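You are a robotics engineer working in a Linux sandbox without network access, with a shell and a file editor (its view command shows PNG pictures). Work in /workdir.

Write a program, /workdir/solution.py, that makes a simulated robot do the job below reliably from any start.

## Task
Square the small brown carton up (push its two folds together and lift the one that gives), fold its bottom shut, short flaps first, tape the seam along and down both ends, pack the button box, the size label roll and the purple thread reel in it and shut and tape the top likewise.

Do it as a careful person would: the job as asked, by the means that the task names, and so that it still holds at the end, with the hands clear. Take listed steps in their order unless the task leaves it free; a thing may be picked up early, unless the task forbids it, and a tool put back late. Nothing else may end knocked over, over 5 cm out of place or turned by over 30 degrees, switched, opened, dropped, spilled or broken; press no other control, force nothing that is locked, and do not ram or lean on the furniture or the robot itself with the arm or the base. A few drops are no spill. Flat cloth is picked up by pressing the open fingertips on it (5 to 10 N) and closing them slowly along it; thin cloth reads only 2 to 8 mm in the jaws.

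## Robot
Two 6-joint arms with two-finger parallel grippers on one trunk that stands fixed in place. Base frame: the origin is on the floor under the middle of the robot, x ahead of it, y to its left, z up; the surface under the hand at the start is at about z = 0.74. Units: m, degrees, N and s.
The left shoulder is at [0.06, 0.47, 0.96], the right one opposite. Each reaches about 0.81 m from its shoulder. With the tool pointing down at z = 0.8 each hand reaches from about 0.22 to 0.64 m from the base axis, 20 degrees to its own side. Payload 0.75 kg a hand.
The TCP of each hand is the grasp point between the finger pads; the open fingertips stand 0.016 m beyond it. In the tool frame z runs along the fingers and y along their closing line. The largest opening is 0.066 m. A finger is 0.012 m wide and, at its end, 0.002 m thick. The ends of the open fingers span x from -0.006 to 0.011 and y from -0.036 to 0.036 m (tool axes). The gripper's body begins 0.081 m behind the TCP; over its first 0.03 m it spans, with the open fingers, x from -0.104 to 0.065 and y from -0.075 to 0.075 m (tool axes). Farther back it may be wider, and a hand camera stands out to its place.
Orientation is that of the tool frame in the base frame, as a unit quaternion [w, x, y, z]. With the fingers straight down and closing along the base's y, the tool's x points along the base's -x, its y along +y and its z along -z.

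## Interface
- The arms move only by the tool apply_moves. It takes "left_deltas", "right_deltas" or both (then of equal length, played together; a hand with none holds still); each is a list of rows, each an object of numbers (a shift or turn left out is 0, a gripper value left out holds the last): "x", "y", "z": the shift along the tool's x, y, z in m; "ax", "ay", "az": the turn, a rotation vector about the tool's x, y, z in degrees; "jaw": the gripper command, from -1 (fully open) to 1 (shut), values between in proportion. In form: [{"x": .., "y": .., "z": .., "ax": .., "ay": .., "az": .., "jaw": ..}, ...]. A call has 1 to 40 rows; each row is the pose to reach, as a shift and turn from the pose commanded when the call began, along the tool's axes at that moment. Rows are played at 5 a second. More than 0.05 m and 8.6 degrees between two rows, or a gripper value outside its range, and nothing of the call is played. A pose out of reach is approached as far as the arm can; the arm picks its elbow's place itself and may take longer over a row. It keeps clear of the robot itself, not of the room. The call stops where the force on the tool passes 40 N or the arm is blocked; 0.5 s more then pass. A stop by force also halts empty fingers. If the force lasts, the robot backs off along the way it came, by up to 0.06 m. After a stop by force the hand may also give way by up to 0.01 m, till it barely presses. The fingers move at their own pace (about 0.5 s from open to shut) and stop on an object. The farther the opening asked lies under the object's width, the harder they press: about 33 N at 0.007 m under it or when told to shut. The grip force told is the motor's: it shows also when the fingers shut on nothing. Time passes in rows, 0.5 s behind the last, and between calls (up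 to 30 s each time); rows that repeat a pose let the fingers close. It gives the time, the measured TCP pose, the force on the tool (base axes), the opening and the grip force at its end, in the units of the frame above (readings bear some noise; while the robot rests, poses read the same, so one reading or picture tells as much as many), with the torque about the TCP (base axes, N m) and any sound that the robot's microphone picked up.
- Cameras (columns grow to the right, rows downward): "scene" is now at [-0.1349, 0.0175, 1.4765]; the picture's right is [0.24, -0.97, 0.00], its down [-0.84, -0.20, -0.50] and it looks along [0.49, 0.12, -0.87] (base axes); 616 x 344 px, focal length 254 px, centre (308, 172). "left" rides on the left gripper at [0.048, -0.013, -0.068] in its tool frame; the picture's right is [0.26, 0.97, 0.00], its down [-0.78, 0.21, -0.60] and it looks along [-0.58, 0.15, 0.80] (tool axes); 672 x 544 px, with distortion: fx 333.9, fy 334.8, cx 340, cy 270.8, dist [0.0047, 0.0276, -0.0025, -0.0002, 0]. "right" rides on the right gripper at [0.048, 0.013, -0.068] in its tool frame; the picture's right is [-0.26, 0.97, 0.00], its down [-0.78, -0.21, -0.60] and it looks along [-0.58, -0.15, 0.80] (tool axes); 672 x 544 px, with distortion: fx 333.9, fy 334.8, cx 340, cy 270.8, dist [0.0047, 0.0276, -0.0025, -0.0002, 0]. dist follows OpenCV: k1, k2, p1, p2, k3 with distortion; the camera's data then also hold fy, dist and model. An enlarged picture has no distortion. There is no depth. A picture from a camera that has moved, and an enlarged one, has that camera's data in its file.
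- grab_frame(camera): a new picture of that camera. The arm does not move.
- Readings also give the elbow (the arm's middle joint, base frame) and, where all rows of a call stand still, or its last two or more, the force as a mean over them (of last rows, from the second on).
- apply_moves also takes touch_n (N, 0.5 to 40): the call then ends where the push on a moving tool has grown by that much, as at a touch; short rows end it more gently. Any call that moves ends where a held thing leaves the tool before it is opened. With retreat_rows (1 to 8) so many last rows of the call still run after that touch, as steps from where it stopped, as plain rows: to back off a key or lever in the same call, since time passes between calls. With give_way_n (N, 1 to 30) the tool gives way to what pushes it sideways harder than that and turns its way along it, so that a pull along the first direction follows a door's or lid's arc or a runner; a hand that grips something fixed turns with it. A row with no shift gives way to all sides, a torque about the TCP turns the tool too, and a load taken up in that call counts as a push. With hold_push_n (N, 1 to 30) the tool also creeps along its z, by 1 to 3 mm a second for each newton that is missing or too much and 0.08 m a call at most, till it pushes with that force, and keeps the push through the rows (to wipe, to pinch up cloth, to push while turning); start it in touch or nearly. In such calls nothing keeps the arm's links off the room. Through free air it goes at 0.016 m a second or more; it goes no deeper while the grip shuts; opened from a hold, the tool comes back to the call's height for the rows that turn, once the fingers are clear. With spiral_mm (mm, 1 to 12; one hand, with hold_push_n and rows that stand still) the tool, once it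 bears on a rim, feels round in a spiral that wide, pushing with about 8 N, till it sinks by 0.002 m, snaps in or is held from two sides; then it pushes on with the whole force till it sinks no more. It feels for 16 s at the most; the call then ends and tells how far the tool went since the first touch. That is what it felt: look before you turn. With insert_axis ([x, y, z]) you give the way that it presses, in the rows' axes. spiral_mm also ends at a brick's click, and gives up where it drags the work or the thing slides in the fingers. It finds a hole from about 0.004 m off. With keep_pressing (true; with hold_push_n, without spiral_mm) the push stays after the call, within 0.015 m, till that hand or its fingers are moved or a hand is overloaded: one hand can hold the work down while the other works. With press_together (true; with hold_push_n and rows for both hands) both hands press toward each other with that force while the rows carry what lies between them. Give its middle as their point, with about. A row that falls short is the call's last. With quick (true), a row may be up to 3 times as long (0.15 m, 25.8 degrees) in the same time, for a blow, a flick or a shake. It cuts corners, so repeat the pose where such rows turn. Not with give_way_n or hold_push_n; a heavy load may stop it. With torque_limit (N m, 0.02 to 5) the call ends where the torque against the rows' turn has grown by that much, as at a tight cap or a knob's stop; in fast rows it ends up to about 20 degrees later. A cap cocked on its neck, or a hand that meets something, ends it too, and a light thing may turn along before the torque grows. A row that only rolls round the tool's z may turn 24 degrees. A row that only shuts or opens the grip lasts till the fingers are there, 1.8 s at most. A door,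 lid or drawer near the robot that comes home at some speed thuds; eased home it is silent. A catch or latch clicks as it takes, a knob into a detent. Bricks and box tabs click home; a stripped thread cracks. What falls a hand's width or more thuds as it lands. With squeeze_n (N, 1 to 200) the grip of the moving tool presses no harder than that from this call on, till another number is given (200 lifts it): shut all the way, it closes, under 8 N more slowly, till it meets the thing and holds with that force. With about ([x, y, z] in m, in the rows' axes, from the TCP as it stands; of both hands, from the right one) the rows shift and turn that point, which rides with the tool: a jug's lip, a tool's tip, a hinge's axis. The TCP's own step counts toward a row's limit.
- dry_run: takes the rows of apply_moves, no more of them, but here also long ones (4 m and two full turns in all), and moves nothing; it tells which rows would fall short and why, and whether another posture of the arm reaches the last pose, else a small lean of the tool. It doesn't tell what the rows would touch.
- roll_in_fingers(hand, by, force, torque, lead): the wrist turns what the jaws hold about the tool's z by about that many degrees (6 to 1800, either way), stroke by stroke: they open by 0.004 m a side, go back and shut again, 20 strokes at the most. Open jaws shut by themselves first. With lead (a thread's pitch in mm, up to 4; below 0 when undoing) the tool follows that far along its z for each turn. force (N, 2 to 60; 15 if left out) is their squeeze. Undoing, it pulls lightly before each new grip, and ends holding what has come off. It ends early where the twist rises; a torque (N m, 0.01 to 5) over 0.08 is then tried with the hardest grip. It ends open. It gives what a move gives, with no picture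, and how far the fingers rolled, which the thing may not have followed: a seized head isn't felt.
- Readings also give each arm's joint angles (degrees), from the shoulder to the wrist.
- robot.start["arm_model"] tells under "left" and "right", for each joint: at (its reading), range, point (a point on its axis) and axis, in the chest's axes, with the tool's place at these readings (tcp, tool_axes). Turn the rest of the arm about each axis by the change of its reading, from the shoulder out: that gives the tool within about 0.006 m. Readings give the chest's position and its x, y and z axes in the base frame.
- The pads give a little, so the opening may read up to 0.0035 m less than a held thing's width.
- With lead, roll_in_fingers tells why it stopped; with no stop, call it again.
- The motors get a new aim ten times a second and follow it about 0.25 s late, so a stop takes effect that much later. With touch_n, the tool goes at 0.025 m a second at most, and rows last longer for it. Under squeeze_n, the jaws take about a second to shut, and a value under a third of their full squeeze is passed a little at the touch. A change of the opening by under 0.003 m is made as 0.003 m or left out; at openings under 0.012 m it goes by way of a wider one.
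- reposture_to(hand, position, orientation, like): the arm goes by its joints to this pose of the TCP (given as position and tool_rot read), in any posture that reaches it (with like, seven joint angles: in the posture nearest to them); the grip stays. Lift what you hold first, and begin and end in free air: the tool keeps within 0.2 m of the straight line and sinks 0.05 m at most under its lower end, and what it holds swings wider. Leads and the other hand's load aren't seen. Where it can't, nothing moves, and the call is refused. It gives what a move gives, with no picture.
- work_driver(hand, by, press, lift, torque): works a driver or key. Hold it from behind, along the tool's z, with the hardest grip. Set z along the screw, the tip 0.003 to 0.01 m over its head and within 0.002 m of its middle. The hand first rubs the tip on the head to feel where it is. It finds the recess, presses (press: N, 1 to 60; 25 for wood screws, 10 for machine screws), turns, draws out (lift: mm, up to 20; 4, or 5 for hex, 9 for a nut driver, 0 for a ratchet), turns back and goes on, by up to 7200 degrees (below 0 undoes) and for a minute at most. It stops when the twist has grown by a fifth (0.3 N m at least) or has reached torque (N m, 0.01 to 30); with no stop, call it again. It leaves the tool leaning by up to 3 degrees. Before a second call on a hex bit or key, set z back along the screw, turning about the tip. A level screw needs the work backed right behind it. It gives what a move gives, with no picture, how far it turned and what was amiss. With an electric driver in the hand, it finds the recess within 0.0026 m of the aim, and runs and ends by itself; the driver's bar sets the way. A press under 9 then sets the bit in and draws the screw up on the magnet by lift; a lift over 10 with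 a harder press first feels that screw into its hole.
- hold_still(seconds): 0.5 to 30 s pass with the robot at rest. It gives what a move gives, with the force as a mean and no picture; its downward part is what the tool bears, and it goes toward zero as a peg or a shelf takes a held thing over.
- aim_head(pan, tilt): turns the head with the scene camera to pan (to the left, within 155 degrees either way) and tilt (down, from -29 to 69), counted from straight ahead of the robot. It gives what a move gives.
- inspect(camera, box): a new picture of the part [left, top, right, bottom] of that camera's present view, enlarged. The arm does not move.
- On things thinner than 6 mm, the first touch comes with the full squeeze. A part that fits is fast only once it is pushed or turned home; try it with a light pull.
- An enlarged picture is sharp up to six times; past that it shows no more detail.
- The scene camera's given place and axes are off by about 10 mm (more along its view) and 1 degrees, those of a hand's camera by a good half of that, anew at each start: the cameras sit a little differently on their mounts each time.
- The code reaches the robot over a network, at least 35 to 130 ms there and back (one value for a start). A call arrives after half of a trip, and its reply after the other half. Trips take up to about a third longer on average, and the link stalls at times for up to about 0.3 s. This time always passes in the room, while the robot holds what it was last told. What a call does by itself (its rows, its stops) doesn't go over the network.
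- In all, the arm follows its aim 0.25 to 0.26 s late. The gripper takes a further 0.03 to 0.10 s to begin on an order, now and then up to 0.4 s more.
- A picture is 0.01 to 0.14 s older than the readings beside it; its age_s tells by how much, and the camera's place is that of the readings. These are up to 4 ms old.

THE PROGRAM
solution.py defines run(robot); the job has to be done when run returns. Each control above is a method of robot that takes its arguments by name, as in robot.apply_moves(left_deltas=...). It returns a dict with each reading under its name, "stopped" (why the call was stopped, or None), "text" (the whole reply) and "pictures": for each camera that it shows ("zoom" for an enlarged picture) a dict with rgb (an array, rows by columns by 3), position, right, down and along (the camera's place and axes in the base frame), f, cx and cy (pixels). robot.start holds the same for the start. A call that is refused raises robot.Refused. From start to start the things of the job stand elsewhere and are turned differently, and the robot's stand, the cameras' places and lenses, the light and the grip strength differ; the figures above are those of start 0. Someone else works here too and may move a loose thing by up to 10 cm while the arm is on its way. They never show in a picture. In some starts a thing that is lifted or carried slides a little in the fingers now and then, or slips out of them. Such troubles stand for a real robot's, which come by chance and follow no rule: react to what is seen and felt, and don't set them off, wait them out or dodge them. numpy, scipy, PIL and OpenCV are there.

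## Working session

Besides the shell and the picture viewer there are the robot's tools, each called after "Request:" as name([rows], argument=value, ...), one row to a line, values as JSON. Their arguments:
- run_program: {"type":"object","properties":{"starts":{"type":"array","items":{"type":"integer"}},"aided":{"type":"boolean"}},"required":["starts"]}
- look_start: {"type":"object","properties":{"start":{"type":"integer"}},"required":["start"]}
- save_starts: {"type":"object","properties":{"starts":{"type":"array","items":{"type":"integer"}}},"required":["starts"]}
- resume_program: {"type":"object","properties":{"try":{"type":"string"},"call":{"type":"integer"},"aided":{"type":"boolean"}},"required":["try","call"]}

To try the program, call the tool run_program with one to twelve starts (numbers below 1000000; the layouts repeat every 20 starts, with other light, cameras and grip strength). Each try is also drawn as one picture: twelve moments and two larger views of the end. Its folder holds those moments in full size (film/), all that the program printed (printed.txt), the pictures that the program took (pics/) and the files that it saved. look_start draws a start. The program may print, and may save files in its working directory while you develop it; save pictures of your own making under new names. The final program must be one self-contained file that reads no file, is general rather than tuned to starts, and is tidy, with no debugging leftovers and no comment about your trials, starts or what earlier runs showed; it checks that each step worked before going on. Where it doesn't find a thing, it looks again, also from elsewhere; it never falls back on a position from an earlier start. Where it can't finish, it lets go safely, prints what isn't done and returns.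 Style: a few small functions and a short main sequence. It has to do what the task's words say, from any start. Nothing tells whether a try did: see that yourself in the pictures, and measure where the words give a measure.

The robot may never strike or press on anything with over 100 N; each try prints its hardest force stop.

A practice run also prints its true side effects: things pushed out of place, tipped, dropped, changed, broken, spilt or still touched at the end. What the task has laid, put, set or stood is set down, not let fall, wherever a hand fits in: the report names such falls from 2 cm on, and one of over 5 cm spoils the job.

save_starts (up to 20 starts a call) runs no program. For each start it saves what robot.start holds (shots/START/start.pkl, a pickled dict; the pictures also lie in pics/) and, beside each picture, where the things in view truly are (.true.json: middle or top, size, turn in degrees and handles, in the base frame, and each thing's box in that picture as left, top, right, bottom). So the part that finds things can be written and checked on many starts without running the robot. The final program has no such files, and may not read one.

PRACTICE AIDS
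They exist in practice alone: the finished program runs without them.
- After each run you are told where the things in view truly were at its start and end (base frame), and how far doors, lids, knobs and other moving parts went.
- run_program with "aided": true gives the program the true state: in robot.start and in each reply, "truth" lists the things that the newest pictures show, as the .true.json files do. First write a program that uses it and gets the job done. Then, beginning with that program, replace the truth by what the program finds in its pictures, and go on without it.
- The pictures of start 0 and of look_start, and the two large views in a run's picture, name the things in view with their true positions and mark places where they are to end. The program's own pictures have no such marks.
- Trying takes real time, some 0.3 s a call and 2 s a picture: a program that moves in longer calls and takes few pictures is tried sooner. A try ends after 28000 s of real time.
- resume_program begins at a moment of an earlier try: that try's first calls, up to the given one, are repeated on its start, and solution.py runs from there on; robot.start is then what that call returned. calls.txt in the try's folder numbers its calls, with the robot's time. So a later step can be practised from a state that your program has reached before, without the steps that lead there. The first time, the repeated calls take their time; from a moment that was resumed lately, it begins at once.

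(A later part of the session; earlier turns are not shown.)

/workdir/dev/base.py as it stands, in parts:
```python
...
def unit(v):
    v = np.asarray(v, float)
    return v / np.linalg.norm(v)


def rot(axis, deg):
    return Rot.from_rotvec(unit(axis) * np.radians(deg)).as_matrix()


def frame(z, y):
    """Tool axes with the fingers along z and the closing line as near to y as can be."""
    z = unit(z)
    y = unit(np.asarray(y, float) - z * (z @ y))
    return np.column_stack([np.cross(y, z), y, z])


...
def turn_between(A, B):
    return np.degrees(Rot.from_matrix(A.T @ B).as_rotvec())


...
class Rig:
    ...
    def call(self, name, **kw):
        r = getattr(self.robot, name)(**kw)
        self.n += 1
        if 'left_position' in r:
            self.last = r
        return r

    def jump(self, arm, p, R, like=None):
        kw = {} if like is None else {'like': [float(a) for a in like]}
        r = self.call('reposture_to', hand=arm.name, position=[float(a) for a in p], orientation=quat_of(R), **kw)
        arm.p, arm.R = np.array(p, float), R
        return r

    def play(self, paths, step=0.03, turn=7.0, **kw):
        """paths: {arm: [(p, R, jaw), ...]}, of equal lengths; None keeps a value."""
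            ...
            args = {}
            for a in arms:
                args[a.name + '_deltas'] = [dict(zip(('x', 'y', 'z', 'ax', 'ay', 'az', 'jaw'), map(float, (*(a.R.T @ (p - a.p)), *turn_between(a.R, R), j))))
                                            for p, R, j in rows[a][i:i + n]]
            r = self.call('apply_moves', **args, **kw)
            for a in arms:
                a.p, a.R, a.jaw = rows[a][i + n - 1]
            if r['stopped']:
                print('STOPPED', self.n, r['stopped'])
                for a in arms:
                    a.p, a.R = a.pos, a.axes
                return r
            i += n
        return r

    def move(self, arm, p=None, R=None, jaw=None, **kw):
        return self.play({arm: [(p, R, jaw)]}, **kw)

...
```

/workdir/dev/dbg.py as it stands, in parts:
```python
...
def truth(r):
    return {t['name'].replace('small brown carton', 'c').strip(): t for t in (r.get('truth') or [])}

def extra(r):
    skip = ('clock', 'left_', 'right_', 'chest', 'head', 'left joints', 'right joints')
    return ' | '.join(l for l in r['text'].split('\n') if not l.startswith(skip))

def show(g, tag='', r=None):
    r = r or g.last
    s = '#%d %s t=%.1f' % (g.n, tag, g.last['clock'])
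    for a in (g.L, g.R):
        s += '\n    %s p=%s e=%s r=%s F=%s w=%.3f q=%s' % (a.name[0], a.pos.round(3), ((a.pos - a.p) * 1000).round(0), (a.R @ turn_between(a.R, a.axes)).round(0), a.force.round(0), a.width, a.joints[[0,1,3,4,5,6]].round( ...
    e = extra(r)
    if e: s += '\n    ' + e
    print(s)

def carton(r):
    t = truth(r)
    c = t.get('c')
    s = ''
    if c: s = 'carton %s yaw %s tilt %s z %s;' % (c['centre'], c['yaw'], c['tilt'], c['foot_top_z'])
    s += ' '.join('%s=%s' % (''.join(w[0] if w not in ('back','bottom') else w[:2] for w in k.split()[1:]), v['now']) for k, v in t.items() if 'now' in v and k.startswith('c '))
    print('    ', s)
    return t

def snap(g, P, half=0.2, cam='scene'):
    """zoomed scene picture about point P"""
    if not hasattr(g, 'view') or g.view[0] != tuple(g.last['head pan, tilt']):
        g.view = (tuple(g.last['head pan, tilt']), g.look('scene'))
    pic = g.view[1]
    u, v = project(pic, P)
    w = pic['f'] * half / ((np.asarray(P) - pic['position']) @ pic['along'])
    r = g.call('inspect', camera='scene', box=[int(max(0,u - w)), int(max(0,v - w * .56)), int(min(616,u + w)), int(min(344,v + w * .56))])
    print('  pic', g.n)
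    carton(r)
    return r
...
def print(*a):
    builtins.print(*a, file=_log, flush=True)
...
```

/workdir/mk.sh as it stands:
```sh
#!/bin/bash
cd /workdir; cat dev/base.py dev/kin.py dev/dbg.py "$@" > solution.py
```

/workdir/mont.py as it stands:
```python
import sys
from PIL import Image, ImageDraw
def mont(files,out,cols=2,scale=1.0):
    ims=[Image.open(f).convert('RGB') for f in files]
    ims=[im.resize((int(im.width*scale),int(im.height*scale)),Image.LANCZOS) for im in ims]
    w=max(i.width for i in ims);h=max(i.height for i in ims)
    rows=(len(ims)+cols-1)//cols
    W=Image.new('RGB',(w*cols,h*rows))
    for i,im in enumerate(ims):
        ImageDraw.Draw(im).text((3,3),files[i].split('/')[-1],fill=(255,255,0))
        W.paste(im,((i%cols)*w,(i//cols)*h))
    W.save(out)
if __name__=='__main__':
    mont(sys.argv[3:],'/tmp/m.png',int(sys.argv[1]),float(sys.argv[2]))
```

```bash
cd /workdir; cat > lg.sh <<'E'
#!/bin/bash
d=$(ls -d /workdir/runs/* | tail -1); echo $d; cut -c1-${1:-220} $d/log.txt; cat $d/printed.txt | tail -20
E
cat > zs.sh <<'E'
#!/bin/bash
# montage of the zoom pictures of the last run: cols scale first last [pattern]
d=$(ls -d /workdir/runs/* | tail -1); rm -f /tmp/m.png
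python3 /workdir/mont.py $1 $2 $(ls $d/pics/*.png | grep -E "${5:-zoom}" | grep -v /000_ | sed -n "${3:-1},${4:-99}p")
E
chmod +x *.sh; ./lg.sh; ./zs.sh 3 0.9 1 9
```

```text
/workdir/runs/007_start1
it found no way there; nothing moved
#10  t=10.8
    l p=[0.3   0.349 1.044] e=[-0. -1. -6.] r=[1. 1. 0.] F=[ 4. -3.  2.] w=0.066 q=[ 27. -16. 110.  -0.  87.  27.]
    r p=[ 0.428 -0.125  1.036] e=[  4.  -1. -14.] r=[-1.  1. -0.] F=[ 9.  4. -3.] w=0.066 q=[  27.   12.  120.  -57.  -57. -101.]
[0.4283, -0.1248, 1.0356] [[0.6234515160185927, 0.7157612708423793, 0.31463313610651455], [-0.18558996964561203, -0.25543707717458075, 0.9488457528868683], [0.7595160105890192, -0.6499520772846328, -0.02641452048270876]]
  pic 12
     carton [0.378, -0.118, 0.742] yaw -87.0 tilt 0 z [0.74, 0.743];ltf=0.0 ftf=0.0 lw=2.0 batf=0.0 baw=178.0 lbof=0.0
#13  t=15.4
    l p=[0.299 0.349 1.044] e=[-1. -1. -6.] r=[1. 1. 0.] F=[ 4. -3.  0.] w=0.066 q=[ 27. -16. 110.  -0.  87.  27.]
    r p=[ 0.427 -0.125  1.037] e=[  2.  -1. -13.] r=[-1.  1. -0.] F=[ 6.  2. -2.] w=0.066 q=[ 27.  12. 120. -57. -57. 169.]
[0.4271, -0.1246, 1.0368] [[-0.720410231172648, 0.6195679029016864, 0.31168046540612504], [0.2517722302744043, -0.18511516621004293, 0.949917427622886], [0.6462351297201542, 0.7628027195369947, -0.0226311330370529]]
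  pic 14
     carton [0.378, -0.118, 0.742] yaw -87.0 tilt 0 z [0.74, 0.743];ltf=0.0 ftf=0.0 lw=2.0 batf=0.0 baw=178.0 lbof=0.0
#17 above t=21.6
    l p=[0.368 0.008 0.767] e=[ -4.   7. -10.] r=[ 1.  1. -0.] F=[-4.  5.  4.] w=0.066 q=[  47.   43.   96.   81.   27. -113.]
    r p=[ 0.39  -0.365  0.779] e=[-1.  1.  0.] r=[-0.  0.  0.] F=[3. 1. 4.] w=0.066 q=[   1.   25.  124. -134.  -44.   53.]
#18 h 0.012 t=22.4
    l p=[0.368 0.007 0.758] e=[-3.  6. -5.] r=[1. 1. 0.] F=[-5.  6.  8.] w=0.066 q=[  47.   44.   96.   84.   27. -116.]
    r p=[ 0.388 -0.365  0.765] e=[-3.  1. -1.] r=[-0.  1.  0.] F=[0. 0. 4.] w=0.066 q=[   1.   27.  124. -132.  -42.   50.]
#19 h 0.006 t=23.2
    l p=[0.371 0.004 0.759] e=[-1.  3.  2.] r=[0. 0. 0.] F=[-6.  9. 16.] w=0.066 q=[  47.   45.   96.   85.   27. -117.]
    r p=[ 0.388 -0.365  0.759] e=[-3.  1. -1.] r=[-0.  1.  0.] F=[1. 0. 2.] w=0.066 q=[   1.   28.  124. -131.  -41.   49.]
#20 h 0 t=24.1
    l p=[0.373 0.001 0.76 ] e=[ 2. -0.  8.] r=[-1.  0.  1.] F=[-8. 10. 22.] w=0.066 q=[  47.   45.   95.   86.   27. -118.]
    r p=[ 0.389 -0.365  0.758] e=[-2.  1.  4.] r=[0. 0. 0.] F=[-6. -2. 18.] w=0.065 q=[   1.   28.  124. -130.  -41.   48.]
#21 h -0.006 t=24.9
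    l p=[ 0.375 -0.001  0.761] e=[ 4. -3. 15.] r=[-1. -0.  1.] F=[-10.  12.  28.] w=0.066 q=[  47.   45.   95.   88.   27. -119.]
    r p=[ 0.39  -0.365  0.758] e=[-1.  0. 10.] r=[ 1. -0.  1.] F=[-15.  -4.  32.] w=0.064 q=[   0.   29.  124. -129.  -41.   46.]
  pic 22
     carton [0.378, -0.118, 0.742] yaw -87.0 tilt 0 z [0.74, 0.743];lw=2.0 rw=2.0 ltf=0.0 lbof=0.0 baw=178.0 ftf=0.0 batf=0.0 fbof=0.0 babof=0.0
STOPPED 23 stopped in row 5 (right hand): the force on the tool passed its limit at 46 N (the readings are from after the stop); the commanded pose is now the measured one
#23 in t=26.9
    l p=[ 0.38  -0.008  0.761] e=[0. 0. 0.] r=[0. 0. 0.] F=[ 1. -1.  3.] w=0.066 q=[  47.   46.   92.   85.   27. -116.]
    r p=[ 0.39  -0.364  0.759] e=[0. 0. 0.] r=[0. 0. 0.] F=[-0. -1.  2.] w=0.066 q=[   1.   28.  124. -129.  -41.   48.]
    stops so far: 1, the hardest at 46 N | stopped in row 5 (right hand): the force on the tool passed its limit at 46 N (the readings are from after the stop); the commanded pose is now the measured one
  pic 24
     carton [0.378, -0.118, 0.742] yaw -87.0 tilt 0 z [0.74, 0.743];lw=2.0 rw=2.0 ltf=0.0 lbof=0.0 baw=178.0 ftf=0.0 batf=0.0 fbof=0.0 babof=0.0
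#25 arc 15 t=28.7
    l p=[ 0.38  -0.008  0.762] e=[1. 0. 0.] r=[-0. -0.  0.] F=[ 2. -1.  1.] w=0.066 q=[  47.   46.   92.   85.   27. -116.]
    r p=[ 0.39  -0.337  0.779] e=[ 0. -2. -5.] r=[-0.  0. -0.] F=[ 3. -0. -6.] w=0.066 q=[   5.   25.  124. -130.  -41.   55.]
    stops so far: 1, the hardest at 46 N
  pic 26
     carton [0.378, -0.112, 0.742] yaw -88.0 tilt 0 z [0.74, 0.743];lw=2.0 rw=2.0 ltf=0.0 baw=178.0 lbof=0.0 batf=0.0 ftf=0.0 fbof=0.0 babof=0.0
#27 arc 45 t=30.5
    l p=[ 0.38  -0.008  0.762] e=[1. 0. 0.] r=[-0. -0.  0.] F=[ 3. -2. -0.] w=0.066 q=[  47.   46.   92.   85.   27. -116.]
    r p=[ 0.382 -0.306  0.828] e=[-6. -2. -9.] r=[-1.  1.  0.] F=[-1. -1. -5.] w=0.066 q=[  11.   16.  124. -135.  -45.   68.]
    stops so far: 1, the hardest at 46 N
  pic 28
     carton [0.378, -0.112, 0.742] yaw -88.0 tilt 0 z [0.74, 0.743];lw=2.0 rw=2.0 ltf=0.0 baw=178.0 lbof=0.0 ftf=0.0 batf=0.0 fbof=0.0 babof=0.0
#29 arc 80 t=32.2
    l p=[ 0.38  -0.008  0.762] e=[1. 0. 0.] r=[ 0. -0.  0.] F=[ 1. -2. -0.] w=0.066 q=[  47.   46.   92.   85.   27. -116.]
    r p=[ 0.382 -0.244  0.862] e=[-3. -3. -8.] r=[-1.  1.  0.] F=[-2. -2. -4.] w=0.066 q=[  21.   14.  118. -139.  -46.   83.]
    stops so far: 1, the hardest at 46 N
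  pic 30
     carton [0.378, -0.112, 0.742] yaw -88.0 tilt 0 z [0.74, 0.743];lw=2.0 ltf=0.0 lbof=0.0 baw=178.0 rw=2.0 ftf=0.0 batf=0.0 fbof=0.0 babof=0.0
```

View /tmp/m.png

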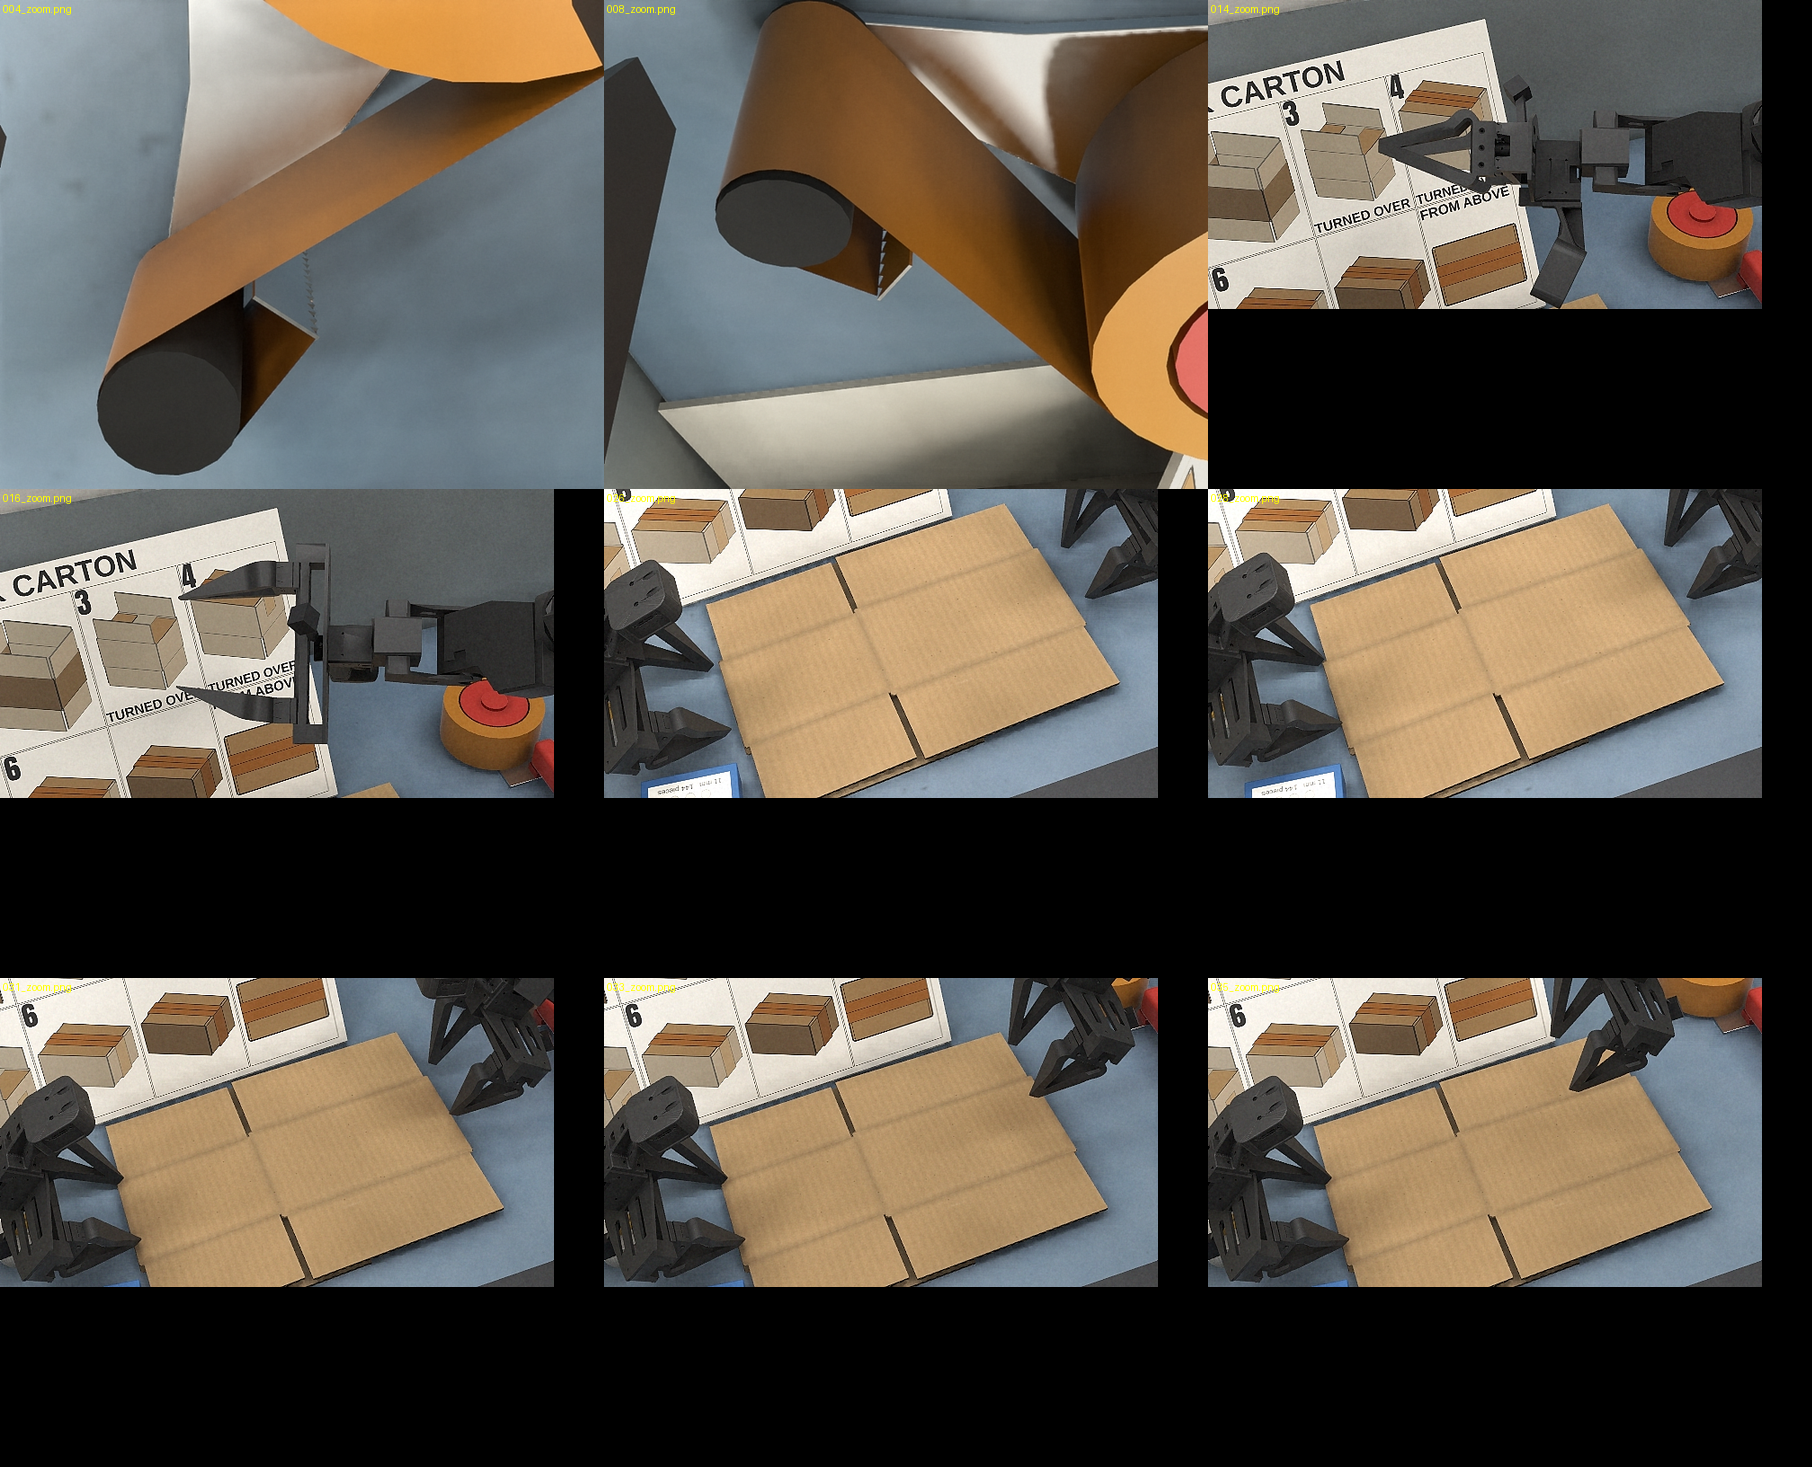

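```bash
cd /workdir; cat > dev/e4.py <<'E'

def lean(d, deg, y):
    return frame(np.sin(np.radians(deg))*unit(d) - np.cos(np.radians(deg))*Z, y)
def tcp(tip, R): return np.asarray(tip) - 0.016*R[:, 2]
def run(robot):
    g = Rig(robot)
    g.call('aim_head', pan=-20, tilt=50)
    c = np.array([0.378, -0.118, 0.74]); u = rot(Z, -87) @ X; v = np.cross(Z, u)
    RL = lean(u, 30, X); RR = lean(-u, 30, -X)
    tl = tcp(c - 0.105*u, RL); tr = tcp(c + 0.24*u, RR)
    g.jump(g.R, tr + 0.1*Z, RR); g.jump(g.L, tl + 0.1*Z, RL)
    g.play({g.L: [(tl + 0.025*Z,)], g.R: [(tr + 0.025*Z,)]}); show(g, 'above')
    for a in (g.L, g.R):
        r = g.move(a, a.p - 0.04*Z, step=0.003, touch_n=4); show(g, 'touch', r)
    g.play({g.L: [(g.L.p + 0.003*Z + 0.008*u,)], g.R: [(g.R.p + 0.003*Z,)]}); show(g)
    r = g.move(g.R, g.R.p - 0.05*u, step=0.003, touch_n=10); show(g, 'in', r)
    t = truth(snap(g, c + 0.06*u, 0.25))
    c = np.array(t['c']['centre']); c[2] = 0.74
    hinge = c + 0.095*u
    z0 = g.R.p[2] - tr[2]
    def at(a, r=0.118):
        return (tcp(hinge + r*(np.cos(np.radians(a))*u + np.sin(np.radians(a))*Z) + z0*Z, RR),)
    for a0, a1 in ((0, 15), (15, 45), (45, 85)):
        g.play({g.R: [at(a) for a in np.linspace(a0, a1, 8)]}); show(g, 'arc %d' % a1)
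        snap(g, c + 0.06*u + 0.05*Z, 0.25)
    g.move(g.R, g.R.p + 0.08*u, step=0.01); show(g, 'back')
    snap(g, c + 0.06*u + 0.05*Z, 0.25)
    g.call('hold_still', seconds=5)
    snap(g, c + 0.06*u + 0.05*Z, 0.25)
E
./mk.sh dev/e4.py
```

```text
(no output)
```

Request:
run_program(starts=[1], aided=true)

```text
start 1: the program ran to its end; ended at 31 s after 20 calls; force stops 0; side effects: none; picture: runs/008_start1/film.png
truly, at the start (base frame, m): small brown carton middle [0.378, -0.118, 0.742], turned -87.0 degrees; button box middle [0.283, 0.024, 0.756], turned 83.0 degrees; small brown carton inside top [0.336, -0.12, 0.808], turned -87.0 degrees; size label roll middle [0.378, 0.09, 0.755], turned 88.0 degrees; purple thread reel middle [0.532, 0.101, 0.769], turned 134.0 degrees; small brown carton back top flap middle [0.467, -0.243, 0.75], turned to 0.0 degrees (shut 90.0, open 0.0); small brown carton back wall middle [0.386, -0.247, 0.75], turned to 178.0 degrees (shut 90.0, open 0.0); carton leaflet middle [0.61, -0.165, 0.873], turned -89.0 degrees; small brown carton back bottom flap middle [0.305, -0.252, 0.75], turned to 0.0 degrees (shut 90.0, open 0.0); small brown carton front top flap middle [0.46, -0.113, 0.742], turned to 0.0 degrees (shut 90.0, open 0.0); small brown carton left top flap middle [0.454, -0.083, 0.748], turned to 0.0 degrees (shut 90.0, open 0.0); small brown carton left wall middle [0.377, -0.088, 0.748], turned to 2.0 degrees (shut 90.0, open 0.0); green thumb knob middle [0.349, 0.21, 0.757], turned -90.0 degrees; small brown carton front bottom flap middle [0.297, -0.123, 0.742], turned to 0.0 degrees (shut 90.0, open 0.0); blue thumb knob middle [0.401, 0.21, 0.757], turned -90.0 degrees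; small brown carton left bottom flap middle [0.299, -0.092, 0.748], turned to 0.0 degrees (shut 90.0, open 0.0)
truly, at the end (base frame, m): small brown carton middle [0.378, -0.118, 0.742], turned -87.0 degrees; button box middle [0.283, 0.024, 0.756], turned 83.0 degrees; small brown carton inside top [0.336, -0.12, 0.808], turned -87.0 degrees; size label roll middle [0.378, 0.09, 0.755], turned 88.0 degrees; purple thread reel middle [0.532, 0.101, 0.769], turned 134.0 degrees; small brown carton left wall middle [0.377, -0.088, 0.748], turned to 2.0 degrees (shut 90.0, open 0.0); small brown carton left bottom flap middle [0.299, -0.092, 0.748], turned to 0.0 degrees (shut 90.0, open 0.0); small brown carton left top flap middle [0.454, -0.083, 0.748], turned to 0.0 degrees (shut 90.0, open 0.0); small brown carton front bottom flap middle [0.297, -0.123, 0.742], turned to 0.0 degrees (shut 90.0, open 0.0); small brown carton front top flap middle [0.46, -0.113, 0.742], turned to 0.0 degrees (shut 90.0, open 0.0); small brown carton back wall middle [0.386, -0.247, 0.75], turned to 178.0 degrees (shut 90.0, open 0.0); small brown carton right top flap middle [0.465, -0.273, 0.744], turned to -0.0 degrees (shut 90.0, open 0.0); small brown carton back top flap middle [0.467, -0.243, 0.75], turned to 0.0 degrees (shut 90.0, open 0.0); small brown carton back bottom flap middle [0.305, -0.252, 0.75], turned to 0.0 degrees (shut 90.0, open 0.0); green thumb knob middle [0.349, 0.21, 0.757], turned -90.0 degrees; blue thumb knob middle [0.401, 0.21, 0.757], turned -90.0 degrees
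truly, parts that move: small brown carton back top flap turns from 90 (shut) to 0 (open) degrees: 0 at the start, 0 to 0 on the way, 0 at the end; small brown carton back wall turns from 90 (shut) to 0 (open) degrees: 178 at the start, 178 to 178 on the way, 178 at the end; small brown carton back bottom flap turns from 90 (shut) to 0 (open) degrees: 0 at the start, 0 to 0 on the way, 0 at the end; small brown carton front top flap turns from 90 (shut) to 0 (open) degrees: 0 at the start, 0 to 0 on the way, 0 at the end; small brown carton left top flap turns from 90 (shut) to 0 (open) degrees: 0 at the start, 0 to 0 on the way, 0 at the end; small brown carton left wall turns from 90 (shut) to 0 (open) degrees: 2 at the start, 2 to 2 on the way, 2 at the end; small brown carton front bottom flap turns from 90 (shut) to 0 (open) degrees: 0 at the start, 0 to 0 on the way, 0 at the end; small brown carton left bottom flap turns from 90 (shut) to 0 (open) degrees: 0 at the start, 0 to 0 on the way, 0 at the end
```

```bash
cd /workdir; ./lg.sh; ./zs.sh 3 0.8 1 9
```

```text
/workdir/runs/008_start1
#4 above t=7.5
    l p=[ 0.368 -0.004  0.773] e=[-4.  2. -6.] r=[ 1.  0. -0.] F=[ 1. -2.  3.] w=0.066 q=[ 51.  44.  85.  34.  32. -65.]
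    r p=[ 0.39  -0.365  0.779] e=[-1.  1.  0.] r=[-0.  0.  0.] F=[2. 1. 3.] w=0.066 q=[   1.   25.  124.   46.   44. -127.]
STOPPED 5 stopped in row 6 (left hand): the force on the tool changed by as much as was asked; the commanded pose now lies on the row's line, as far along as the tool got
#5 touch t=9.4
    l p=[ 0.368 -0.003  0.761] e=[0. 0. 0.] r=[0. 0. 0.] F=[ 0. -1. -1.] w=0.066 q=[ 51.  45.  85.  35.  31. -66.]
    r p=[ 0.39  -0.365  0.778] e=[-1.  0. -1.] r=[-0.  0.  0.] F=[ 0. -0.  1.] w=0.066 q=[   1.   25.  124.   46.   43. -127.]
    stopped in row 6 (left hand): the force on the tool changed by as much as was asked; the commanded pose now lies on the row's line, as far along as the tool got
STOPPED 6 stopped in row 3 (right hand): the force on the tool changed by as much as was asked; the commanded pose now lies on the row's line, as far along as the tool got
#6 touch t=10.7
    l p=[ 0.368 -0.003  0.761] e=[ 0. -0.  0.] r=[0. 0. 0.] F=[ 1. -1.  0.] w=0.066 q=[ 51.  45.  85.  35.  31. -66.]
    r p=[ 0.39  -0.365  0.776] e=[0. 0. 0.] r=[0. 0. 0.] F=[ 2.  0. -2.] w=0.066 q=[   1.   25.  124.   47.   43. -128.]
    stopped in row 3 (right hand): the force on the tool changed by as much as was asked; the commanded pose now lies on the row's line, as far along as the tool got
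#7  t=11.5
    l p=[ 0.369 -0.008  0.766] e=[1. 3. 2.] r=[-0. -0.  0.] F=[-6.  7.  3.] w=0.066 q=[ 51.  45.  84.  34.  32. -65.]
    r p=[ 0.389 -0.365  0.777] e=[-1.  0. -2.] r=[0. 0. 0.] F=[ 6.  0. -7.] w=0.066 q=[   1.   25.  124.   46.   43. -128.]
#8 in t=15.6
    l p=[ 0.37  -0.009  0.767] e=[2. 2. 3.] r=[-0. -0. -0.] F=[-5.  7.  4.] w=0.066 q=[ 51.  45.  83.  34.  32. -65.]
    r p=[ 0.384 -0.318  0.777] e=[-3. -3. -2.] r=[-0.  0.  0.] F=[-1. -1. -3.] w=0.066 q=[   9.   25.  124.   50.   40. -123.]
  pic 10
     carton [0.378, -0.118, 0.742] yaw -87.0 tilt 0 z [0.74, 0.743];baw=178.0 lw=2.0 batf=0.0 babof=0.0 ltf=0.0 lbof=0.0 ftf=0.0 fbof=0.0
#11 arc 15 t=18.1
    l p=[ 0.37  -0.009  0.767] e=[2. 1. 3.] r=[-0. -0. -0.] F=[-4.  7.  2.] w=0.066 q=[ 51.  45.  83.  34.  32. -65.]
    r p=[ 0.386 -0.338  0.806] e=[-4. -3. -3.] r=[-0.  1. -0.] F=[-0.  0. -6.] w=0.066 q=[   6.   20.  124.   44.   45. -119.]
  pic 12
     carton [0.378, -0.118, 0.742] yaw -87.0 tilt 0 z [0.74, 0.743];lw=2.0 baw=178.0 ltf=0.0 lbof=0.0 batf=0.0 babof=0.0 ftf=0.0 fbof=0.0
#13 arc 45 t=20.4
    l p=[ 0.37  -0.01   0.767] e=[2. 1. 3.] r=[-0. -0. -0.] F=[-4.  6.  2.] w=0.066 q=[ 51.  45.  83.  34.  32. -65.]
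    r p=[ 0.384 -0.306  0.857] e=[-4. -2. -5.] r=[-0.  1. -0.] F=[-2. -2. -7.] w=0.066 q=[  11.   13.  121.   40.   50. -106.]
  pic 14
     carton [0.378, -0.118, 0.742] yaw -87.0 tilt 0 z [0.74, 0.743];lw=2.0 ltf=0.0 lbof=0.0 baw=178.0 ftf=0.0 fbof=0.0 babof=0.0 batf=0.0
#15 arc 85 t=22.8
    l p=[ 0.37  -0.01   0.767] e=[2. 1. 3.] r=[-0. -0. -0.] F=[-4.  5.  3.] w=0.066 q=[ 51.  45.  83.  34.  32. -65.]
    r p=[ 0.381 -0.236  0.892] e=[-3. -5. -4.] r=[-1.  1. -0.] F=[-4. -3. -3.] w=0.066 q=[ 22.  11. 116.  37.  51. -91.]
  pic 16
     carton [0.378, -0.118, 0.742] yaw -87.0 tilt 0 z [0.74, 0.743];lw=2.0 lbof=0.0 ltf=0.0 fbof=0.0 ftf=0.0 baw=178.0 babof=0.0 batf=0.0
#17 back t=25.1
    l p=[ 0.37  -0.01   0.767] e=[2. 1. 3.] r=[-0. -0. -0.] F=[-3.  5.  2.] w=0.066 q=[ 51.  45.  83.  34.  32. -65.]
    r p=[ 0.39  -0.309  0.895] e=[ 2.  2. -2.] r=[-0.  1. -0.] F=[ 9.  2. -3.] w=0.066 q=[  10.    8.  118.   37.   56. -102.]
  pic 18
     carton [0.378, -0.118, 0.742] yaw -87.0 tilt 0 z [0.74, 0.743];lw=2.0 lbof=0.0 ltf=0.0 fbof=0.0 ftf=0.0 baw=178.0 batf=0.0 babof=0.0
  pic 20
     carton [0.378, -0.118, 0.742] yaw -87.0 tilt 0 z [0.74, 0.743];lw=2.0 lbof=0.0 ltf=0.0 fbof=0.0 ftf=0.0 baw=178.0 batf=0.0 babof=0.0
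```

View /tmp/m.png

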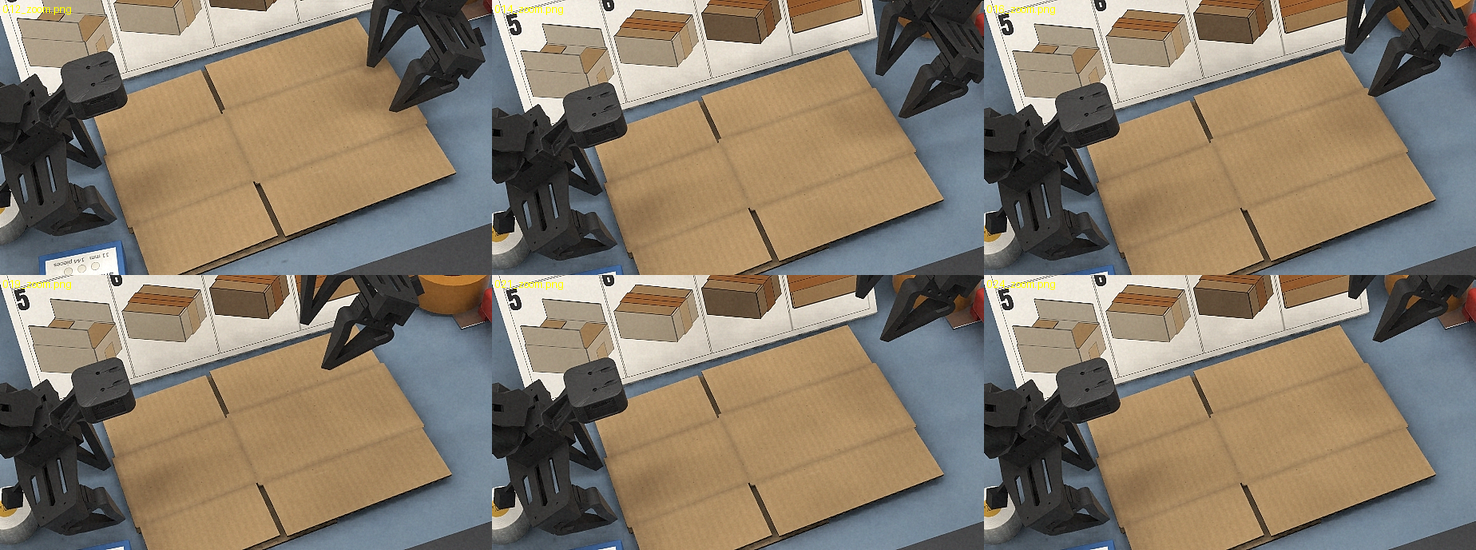

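```bash
cd /workdir; python3 - <<'E'
s=open('dev/e4.py').read()
h,s=s.split('def run')
open('dev/dbg.py','a').write(h)
s='\ndef run'+s
s=s.replace("touch_n=4","touch_n=12").replace("g.move(g.R, g.R.p - 0.05*u, step=0.003, touch_n=10)","g.move(g.R, g.R.p - 0.035*u, step=0.003, touch_n=14)").replace("g.R.p + 0.003*Z","g.R.p + 0.002*Z")
open('dev/e4.py','w').write(s)
s=open('dev/dbg.py').read()
s=s.replace("if not l.startswith(skip))","if not l.startswith(skip) and not l.startswith('stop'))")
open('dev/dbg.py','w').write(s)
s=open('dev/base.py').read()
s=s.replace("print('STOPPED', self.n, r['stopped'])","print('STOPPED', self.n, r['stopped'][:90])")
open('dev/base.py','w').write(s)
E
./mk.sh dev/e4.py
```

```text
(no output)
```

Request:
run_program(starts=[1], aided=true)

```text
start 1: the program ran to its end; ended at 32 s after 20 calls; force stops 0; side effects: parcel left is still touched; picture: runs/009_start1/film.png
truly, at the start (base frame, m): small brown carton middle [0.378, -0.118, 0.742], turned -87.0 degrees; button box middle [0.283, 0.024, 0.756], turned 83.0 degrees; small brown carton inside top [0.336, -0.12, 0.808], turned -87.0 degrees; size label roll middle [0.378, 0.09, 0.755], turned 88.0 degrees; purple thread reel middle [0.532, 0.101, 0.769], turned 134.0 degrees; small brown carton back top flap middle [0.467, -0.243, 0.75], turned to 0.0 degrees (shut 90.0, open 0.0); small brown carton back wall middle [0.386, -0.247, 0.75], turned to 178.0 degrees (shut 90.0, open 0.0); carton leaflet middle [0.61, -0.165, 0.873], turned -89.0 degrees; small brown carton back bottom flap middle [0.305, -0.252, 0.75], turned to 0.0 degrees (shut 90.0, open 0.0); small brown carton front top flap middle [0.46, -0.113, 0.742], turned to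 0.0 degrees (shut 90.0, open 0.0); small brown carton left top flap middle [0.454, -0.083, 0.748], turned to 0.0 degrees (shut 90.0, open 0.0); small brown carton left wall middle [0.377, -0.088, 0.748], turned to 2.0 degrees (shut 90.0, open 0.0); green thumb knob middle [0.349, 0.21, 0.757], turned -90.0 degrees; small brown carton front bottom flap middle [0.297, -0.123, 0.742], turned to 0.0 degrees (shut 90.0, open 0.0); blue thumb knob middle [0.401, 0.21, 0.757], turned -90.0 degrees; small brown carton left bottom flap middle [0.299, -0.092, 0.748], turned to 0.0 degrees (shut 90.0, open 0.0)
truly, at the end (base frame, m): small brown carton middle [0.384, -0.104, 0.742], turned -88.0 degrees; button box middle [0.283, 0.028, 0.756], turned 86.0 degrees; small brown carton inside top [0.342, -0.106, 0.808], turned -88.0 degrees; size label roll middle [0.378, 0.09, 0.755], turned 88.0 degrees; purple thread reel middle [0.532, 0.101, 0.769], turned 134.0 degrees; small brown carton left wall middle [0.383, -0.074, 0.748], turned to 2.0 degrees (shut 90.0, open 0.0); small brown carton left bottom flap middle [0.306, -0.077, 0.748], turned to -0.0 degrees (shut 90.0, open 0.0); small brown carton left top flap middle [0.46, -0.071, 0.748], turned to 0.0 degrees (shut 90.0, open 0.0); small brown carton front bottom flap middle [0.303, -0.107, 0.742], turned to 0.0 degrees (shut 90.0, open 0.0); small brown carton front top flap middle [0.466, -0.101, 0.742], turned to 0.0 degrees (shut 90.0, open 0.0); small brown carton back wall middle [0.39, -0.234, 0.75], turned to 178.0 degrees (shut 90.0, open 0.0); small brown carton right top flap middle [0.468, -0.261, 0.744], turned to -0.0 degrees (shut 90.0, open 0.0); small brown carton back top flap middle [0.471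, -0.23, 0.75], turned to 0.0 degrees (shut 90.0, open 0.0); small brown carton back bottom flap middle [0.309, -0.237, 0.75], turned to 0.0 degrees (shut 90.0, open 0.0); green thumb knob middle [0.349, 0.21, 0.757], turned -90.0 degrees; blue thumb knob middle [0.401, 0.21, 0.757], turned -90.0 degrees
truly, parts that move: small brown carton back top flap turns from 90 (shut) to 0 (open) degrees: 0 at the start, 0 to 0 on the way, 0 at the end; small brown carton back wall turns from 90 (shut) to 0 (open) degrees: 178 at the start, 178 to 178 on the way, 178 at the end; small brown carton back bottom flap turns from 90 (shut) to 0 (open) degrees: 0 at the start, 0 to 0 on the way, 0 at the end; small brown carton front top flap turns from 90 (shut) to 0 (open) degrees: 0 at the start, 0 to 0 on the way, 0 at the end; small brown carton left top flap turns from 90 (shut) to 0 (open) degrees: 0 at the start, 0 to 0 on the way, 0 at the end; small brown carton left wall turns from 90 (shut) to 0 (open) degrees: 2 at the start, 2 to 2 on the way, 2 at the end; small brown carton front bottom flap turns from 90 (shut) to 0 (open) degrees: 0 at the start, 0 to 0 on the way, 0 at the end; small brown carton left bottom flap turns from 90 (shut) to 0 (open) degrees: 0 at the start, 0 to 0 on the way, -0 at the end
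```

```bash
cd /workdir; ./lg.sh; ./zs.sh 3 0.8 1 9
```

```text
/workdir/runs/009_start1
#4 above t=7.4
    l p=[ 0.368 -0.004  0.773] e=[-4.  1. -6.] r=[ 1.  1. -0.] F=[ 0. -2.  4.] w=0.066 q=[ 51.  44.  85.  34.  32. -65.]
    r p=[ 0.389 -0.365  0.78 ] e=[-2.  0.  1.] r=[-0.  0.  0.] F=[2. 0. 3.] w=0.066 q=[   1.   24.  124.   46.   44. -127.]
STOPPED 5 stopped in row 8 (left hand): the force on the tool changed by as much as was asked; the c
#5 touch t=9.7
    l p=[ 0.369 -0.004  0.761] e=[0. 0. 0.] r=[0. 0. 0.] F=[-3.  3.  2.] w=0.066 q=[ 51.  45.  85.  36.  31. -67.]
    r p=[ 0.389 -0.365  0.779] e=[-2.  0.  0.] r=[-0.  0.  0.] F=[ 2. -1.  0.] w=0.066 q=[   1.   25.  124.   46.   43. -127.]
STOPPED 6 stopped in row 12 (right hand): the force on the tool changed by as much as was asked; the
#6 touch t=12.7
    l p=[ 0.369 -0.004  0.761] e=[-0.  0.  0.] r=[ 0.  0. -0.] F=[-2.  2.  0.] w=0.066 q=[ 51.  45.  85.  36.  31. -67.]
    r p=[ 0.389 -0.365  0.756] e=[0. 0. 0.] r=[0. 0. 0.] F=[-3.  0.  1.] w=0.066 q=[   1.   29.  124.   50.   41. -132.]
#7  t=13.5
    l p=[ 0.372 -0.01   0.767] e=[2. 2. 3.] r=[-0. -0.  0.] F=[-7.  8.  4.] w=0.066 q=[ 51.  45.  83.  35.  32. -65.]
    r p=[ 0.389 -0.366  0.756] e=[-0. -0. -2.] r=[-0.  0.  0.] F=[ 2.  0. -5.] w=0.066 q=[   1.   29.  124.   50.   41. -132.]
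#8 in t=16.6
    l p=[ 0.372 -0.01   0.767] e=[3. 2. 4.] r=[ 0. -0.  0.] F=[-6.  8.  4.] w=0.066 q=[ 51.  46.  83.  34.  32. -65.]
    r p=[ 0.388 -0.342  0.756] e=[  1. -12.  -1.] r=[-1.  0. -1.] F=[-2. -9.  4.] w=0.066 q=[   5.   28.  124.   51.   39. -128.]
  pic 10
     carton [0.383, -0.105, 0.742] yaw -88.0 tilt 0 z [0.74, 0.745];lw=2.0 lbof=0.0 ltf=0.0 baw=178.0 fbof=0.0 ftf=0.0 batf=0.0 babof=0.0
#11 arc 15 t=19.1
    l p=[ 0.374 -0.009  0.767] e=[4. 3. 3.] r=[-0. -0.  0.] F=[-4.  7.  3.] w=0.066 q=[ 51.  46.  83.  34.  32. -65.]
    r p=[ 0.39  -0.325  0.782] e=[-4. -3. -6.] r=[-1.  1. -0.] F=[-2. -0. -6.] w=0.066 q=[   8.   25.  122.   47.   42. -120.]
  pic 12
     carton [0.385, -0.103, 0.742] yaw -88.0 tilt 0 z [0.74, 0.744];lw=2.0 lbof=-0.0 baw=178.0 ltf=0.0 fbof=0.0 batf=0.0 babof=0.0 ftf=0.0
#13 arc 45 t=21.5
    l p=[ 0.373 -0.009  0.767] e=[4. 3. 3.] r=[-0. -0.  0.] F=[-3.  6.  3.] w=0.066 q=[ 51.  46.  83.  34.  32. -65.]
    r p=[ 0.389 -0.293  0.833] e=[-3. -2. -9.] r=[-1.  1. -0.] F=[-1. -1. -6.] w=0.066 q=[  13.   17.  120.   42.   46. -107.]
  pic 14
     carton [0.385, -0.103, 0.742] yaw -88.0 tilt 0 z [0.74, 0.743];lw=2.0 lbof=-0.0 baw=178.0 ltf=0.0 fbof=0.0 ftf=0.0 batf=0.0 babof=0.0
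#15 arc 85 t=23.8
    l p=[ 0.373 -0.01   0.767] e=[4. 2. 3.] r=[-0. -0.  0.] F=[-3.  5.  2.] w=0.066 q=[ 51.  46.  83.  34.  32. -65.]
    r p=[ 0.386 -0.222  0.868] e=[-3. -4. -7.] r=[-1.  1. -0.] F=[-4. -3. -2.] w=0.066 q=[ 24.  15. 114.  39.  47. -92.]
  pic 16
     carton [0.384, -0.103, 0.742] yaw -88.0 tilt 0 z [0.74, 0.743];lw=2.0 lbof=-0.0 ltf=0.0 baw=178.0 fbof=0.0 ftf=0.0 batf=0.0 babof=0.0
#17 back t=26.2
    l p=[ 0.373 -0.01   0.767] e=[4. 2. 3.] r=[-0. -0.  0.] F=[-2.  5.  2.] w=0.066 q=[ 51.  46.  83.  34.  32. -65.]
    r p=[ 0.395 -0.296  0.871] e=[ 2.  2. -4.] r=[-1.  1. -0.] F=[ 8.  4. -4.] w=0.066 q=[  12.   12.  118.   38.   52. -102.]
  pic 18
     carton [0.384, -0.104, 0.742] yaw -88.0 tilt 0 z [0.74, 0.743];lw=2.0 lbof=-0.0 ltf=0.0 fbof=0.0 ftf=0.0 baw=178.0 batf=0.0 babof=0.0
  pic 20
     carton [0.384, -0.104, 0.742] yaw -88.0 tilt 0 z [0.74, 0.743];lw=2.0 lbof=-0.0 ltf=0.0 fbof=0.0 ftf=0.0 baw=178.0 batf=0.0 babof=0.0
```

View /tmp/m.png

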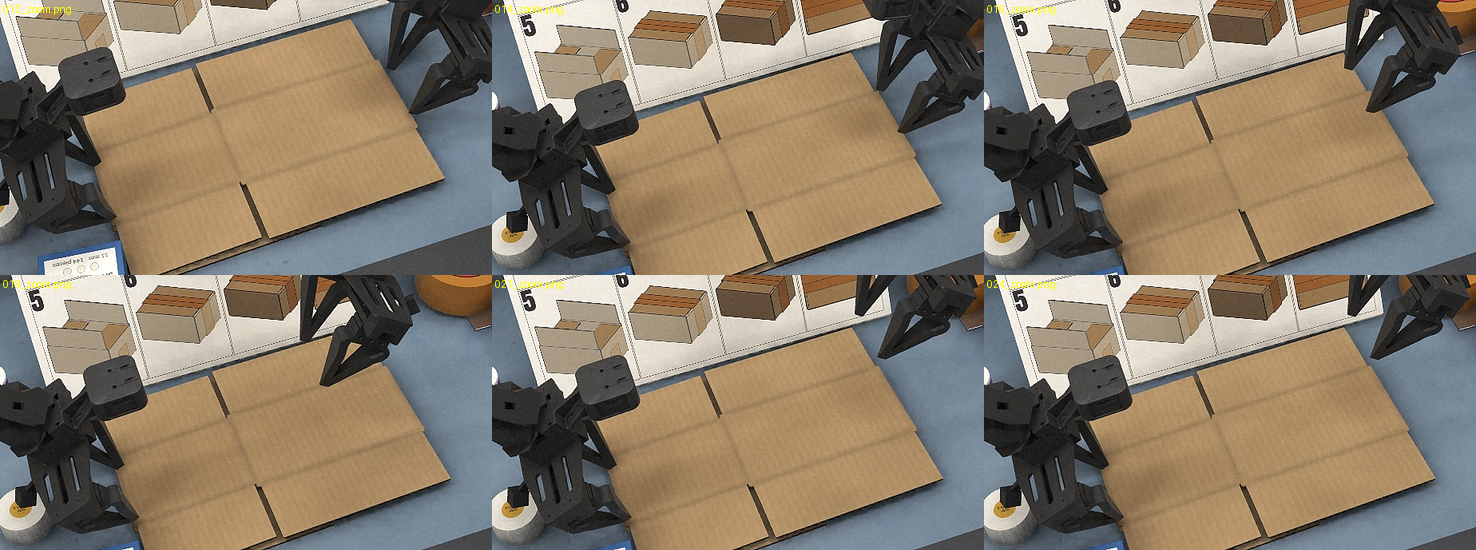

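```bash
cd /workdir; python3 - <<'E'
s=open('dev/dbg.py').read()
a=s.index('def show'); b=s.index('def carton')
s=s[:a]+'''def show(g, tag='', r=None, arms='lr', q=False):
    r = r or g.last
    f = lambda v, k=1: ' '.join('%d' % round(x*k) for x in v)
    s = '#%d %s' % (g.n, tag)
    for a in (g.L, g.R):
        if a.name[0] in arms:
            s += ' |%s %s e %s F %s w%d' % (a.name[0].upper(), f(a.pos, 1000), f(a.pos - a.p, 1000), f(a.force), a.width*1000)
            er = a.R @ turn_between(a.R, a.axes)
            if np.linalg.norm(er) > 2.5: s += ' r ' + f(er)
            if q: s += ' q ' + f(a.joints[[0,1,3,4,5,6]])
    e = extra(r)
    if e: s += '\\n    ' + e
    print(s)

'''+s[b:]
s=s.replace("for k, v in t.items() if 'now' in v and k.startswith('c '))","for k, v in sorted(t.items()) if 'now' in v and k.startswith('c ') and abs(v['now']) > 0.5)")
s=s.replace("    print('  pic', g.n)\n","")
open('dev/dbg.py','w').write(s)
s=open('dev/base.py').read()
s=s.replace("print('STOPPED', self.n, r['stopped'][:90])","print('STOP', r['stopped'][8:80])")
open('dev/base.py','w').write(s)
s=open('dev/e4.py').read()
s=s.replace("(g.L.p + 0.003*Z + 0.008*u,)","(g.L.p - 0.008*Z,)").replace("g.R.p - 0.035*u","g.R.p - 0.045*u").replace("c - 0.105*u","c - 0.102*u")
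open('dev/e4.py','w').write(s)
E
./mk.sh dev/e4.py
```

```text
(no output)
```

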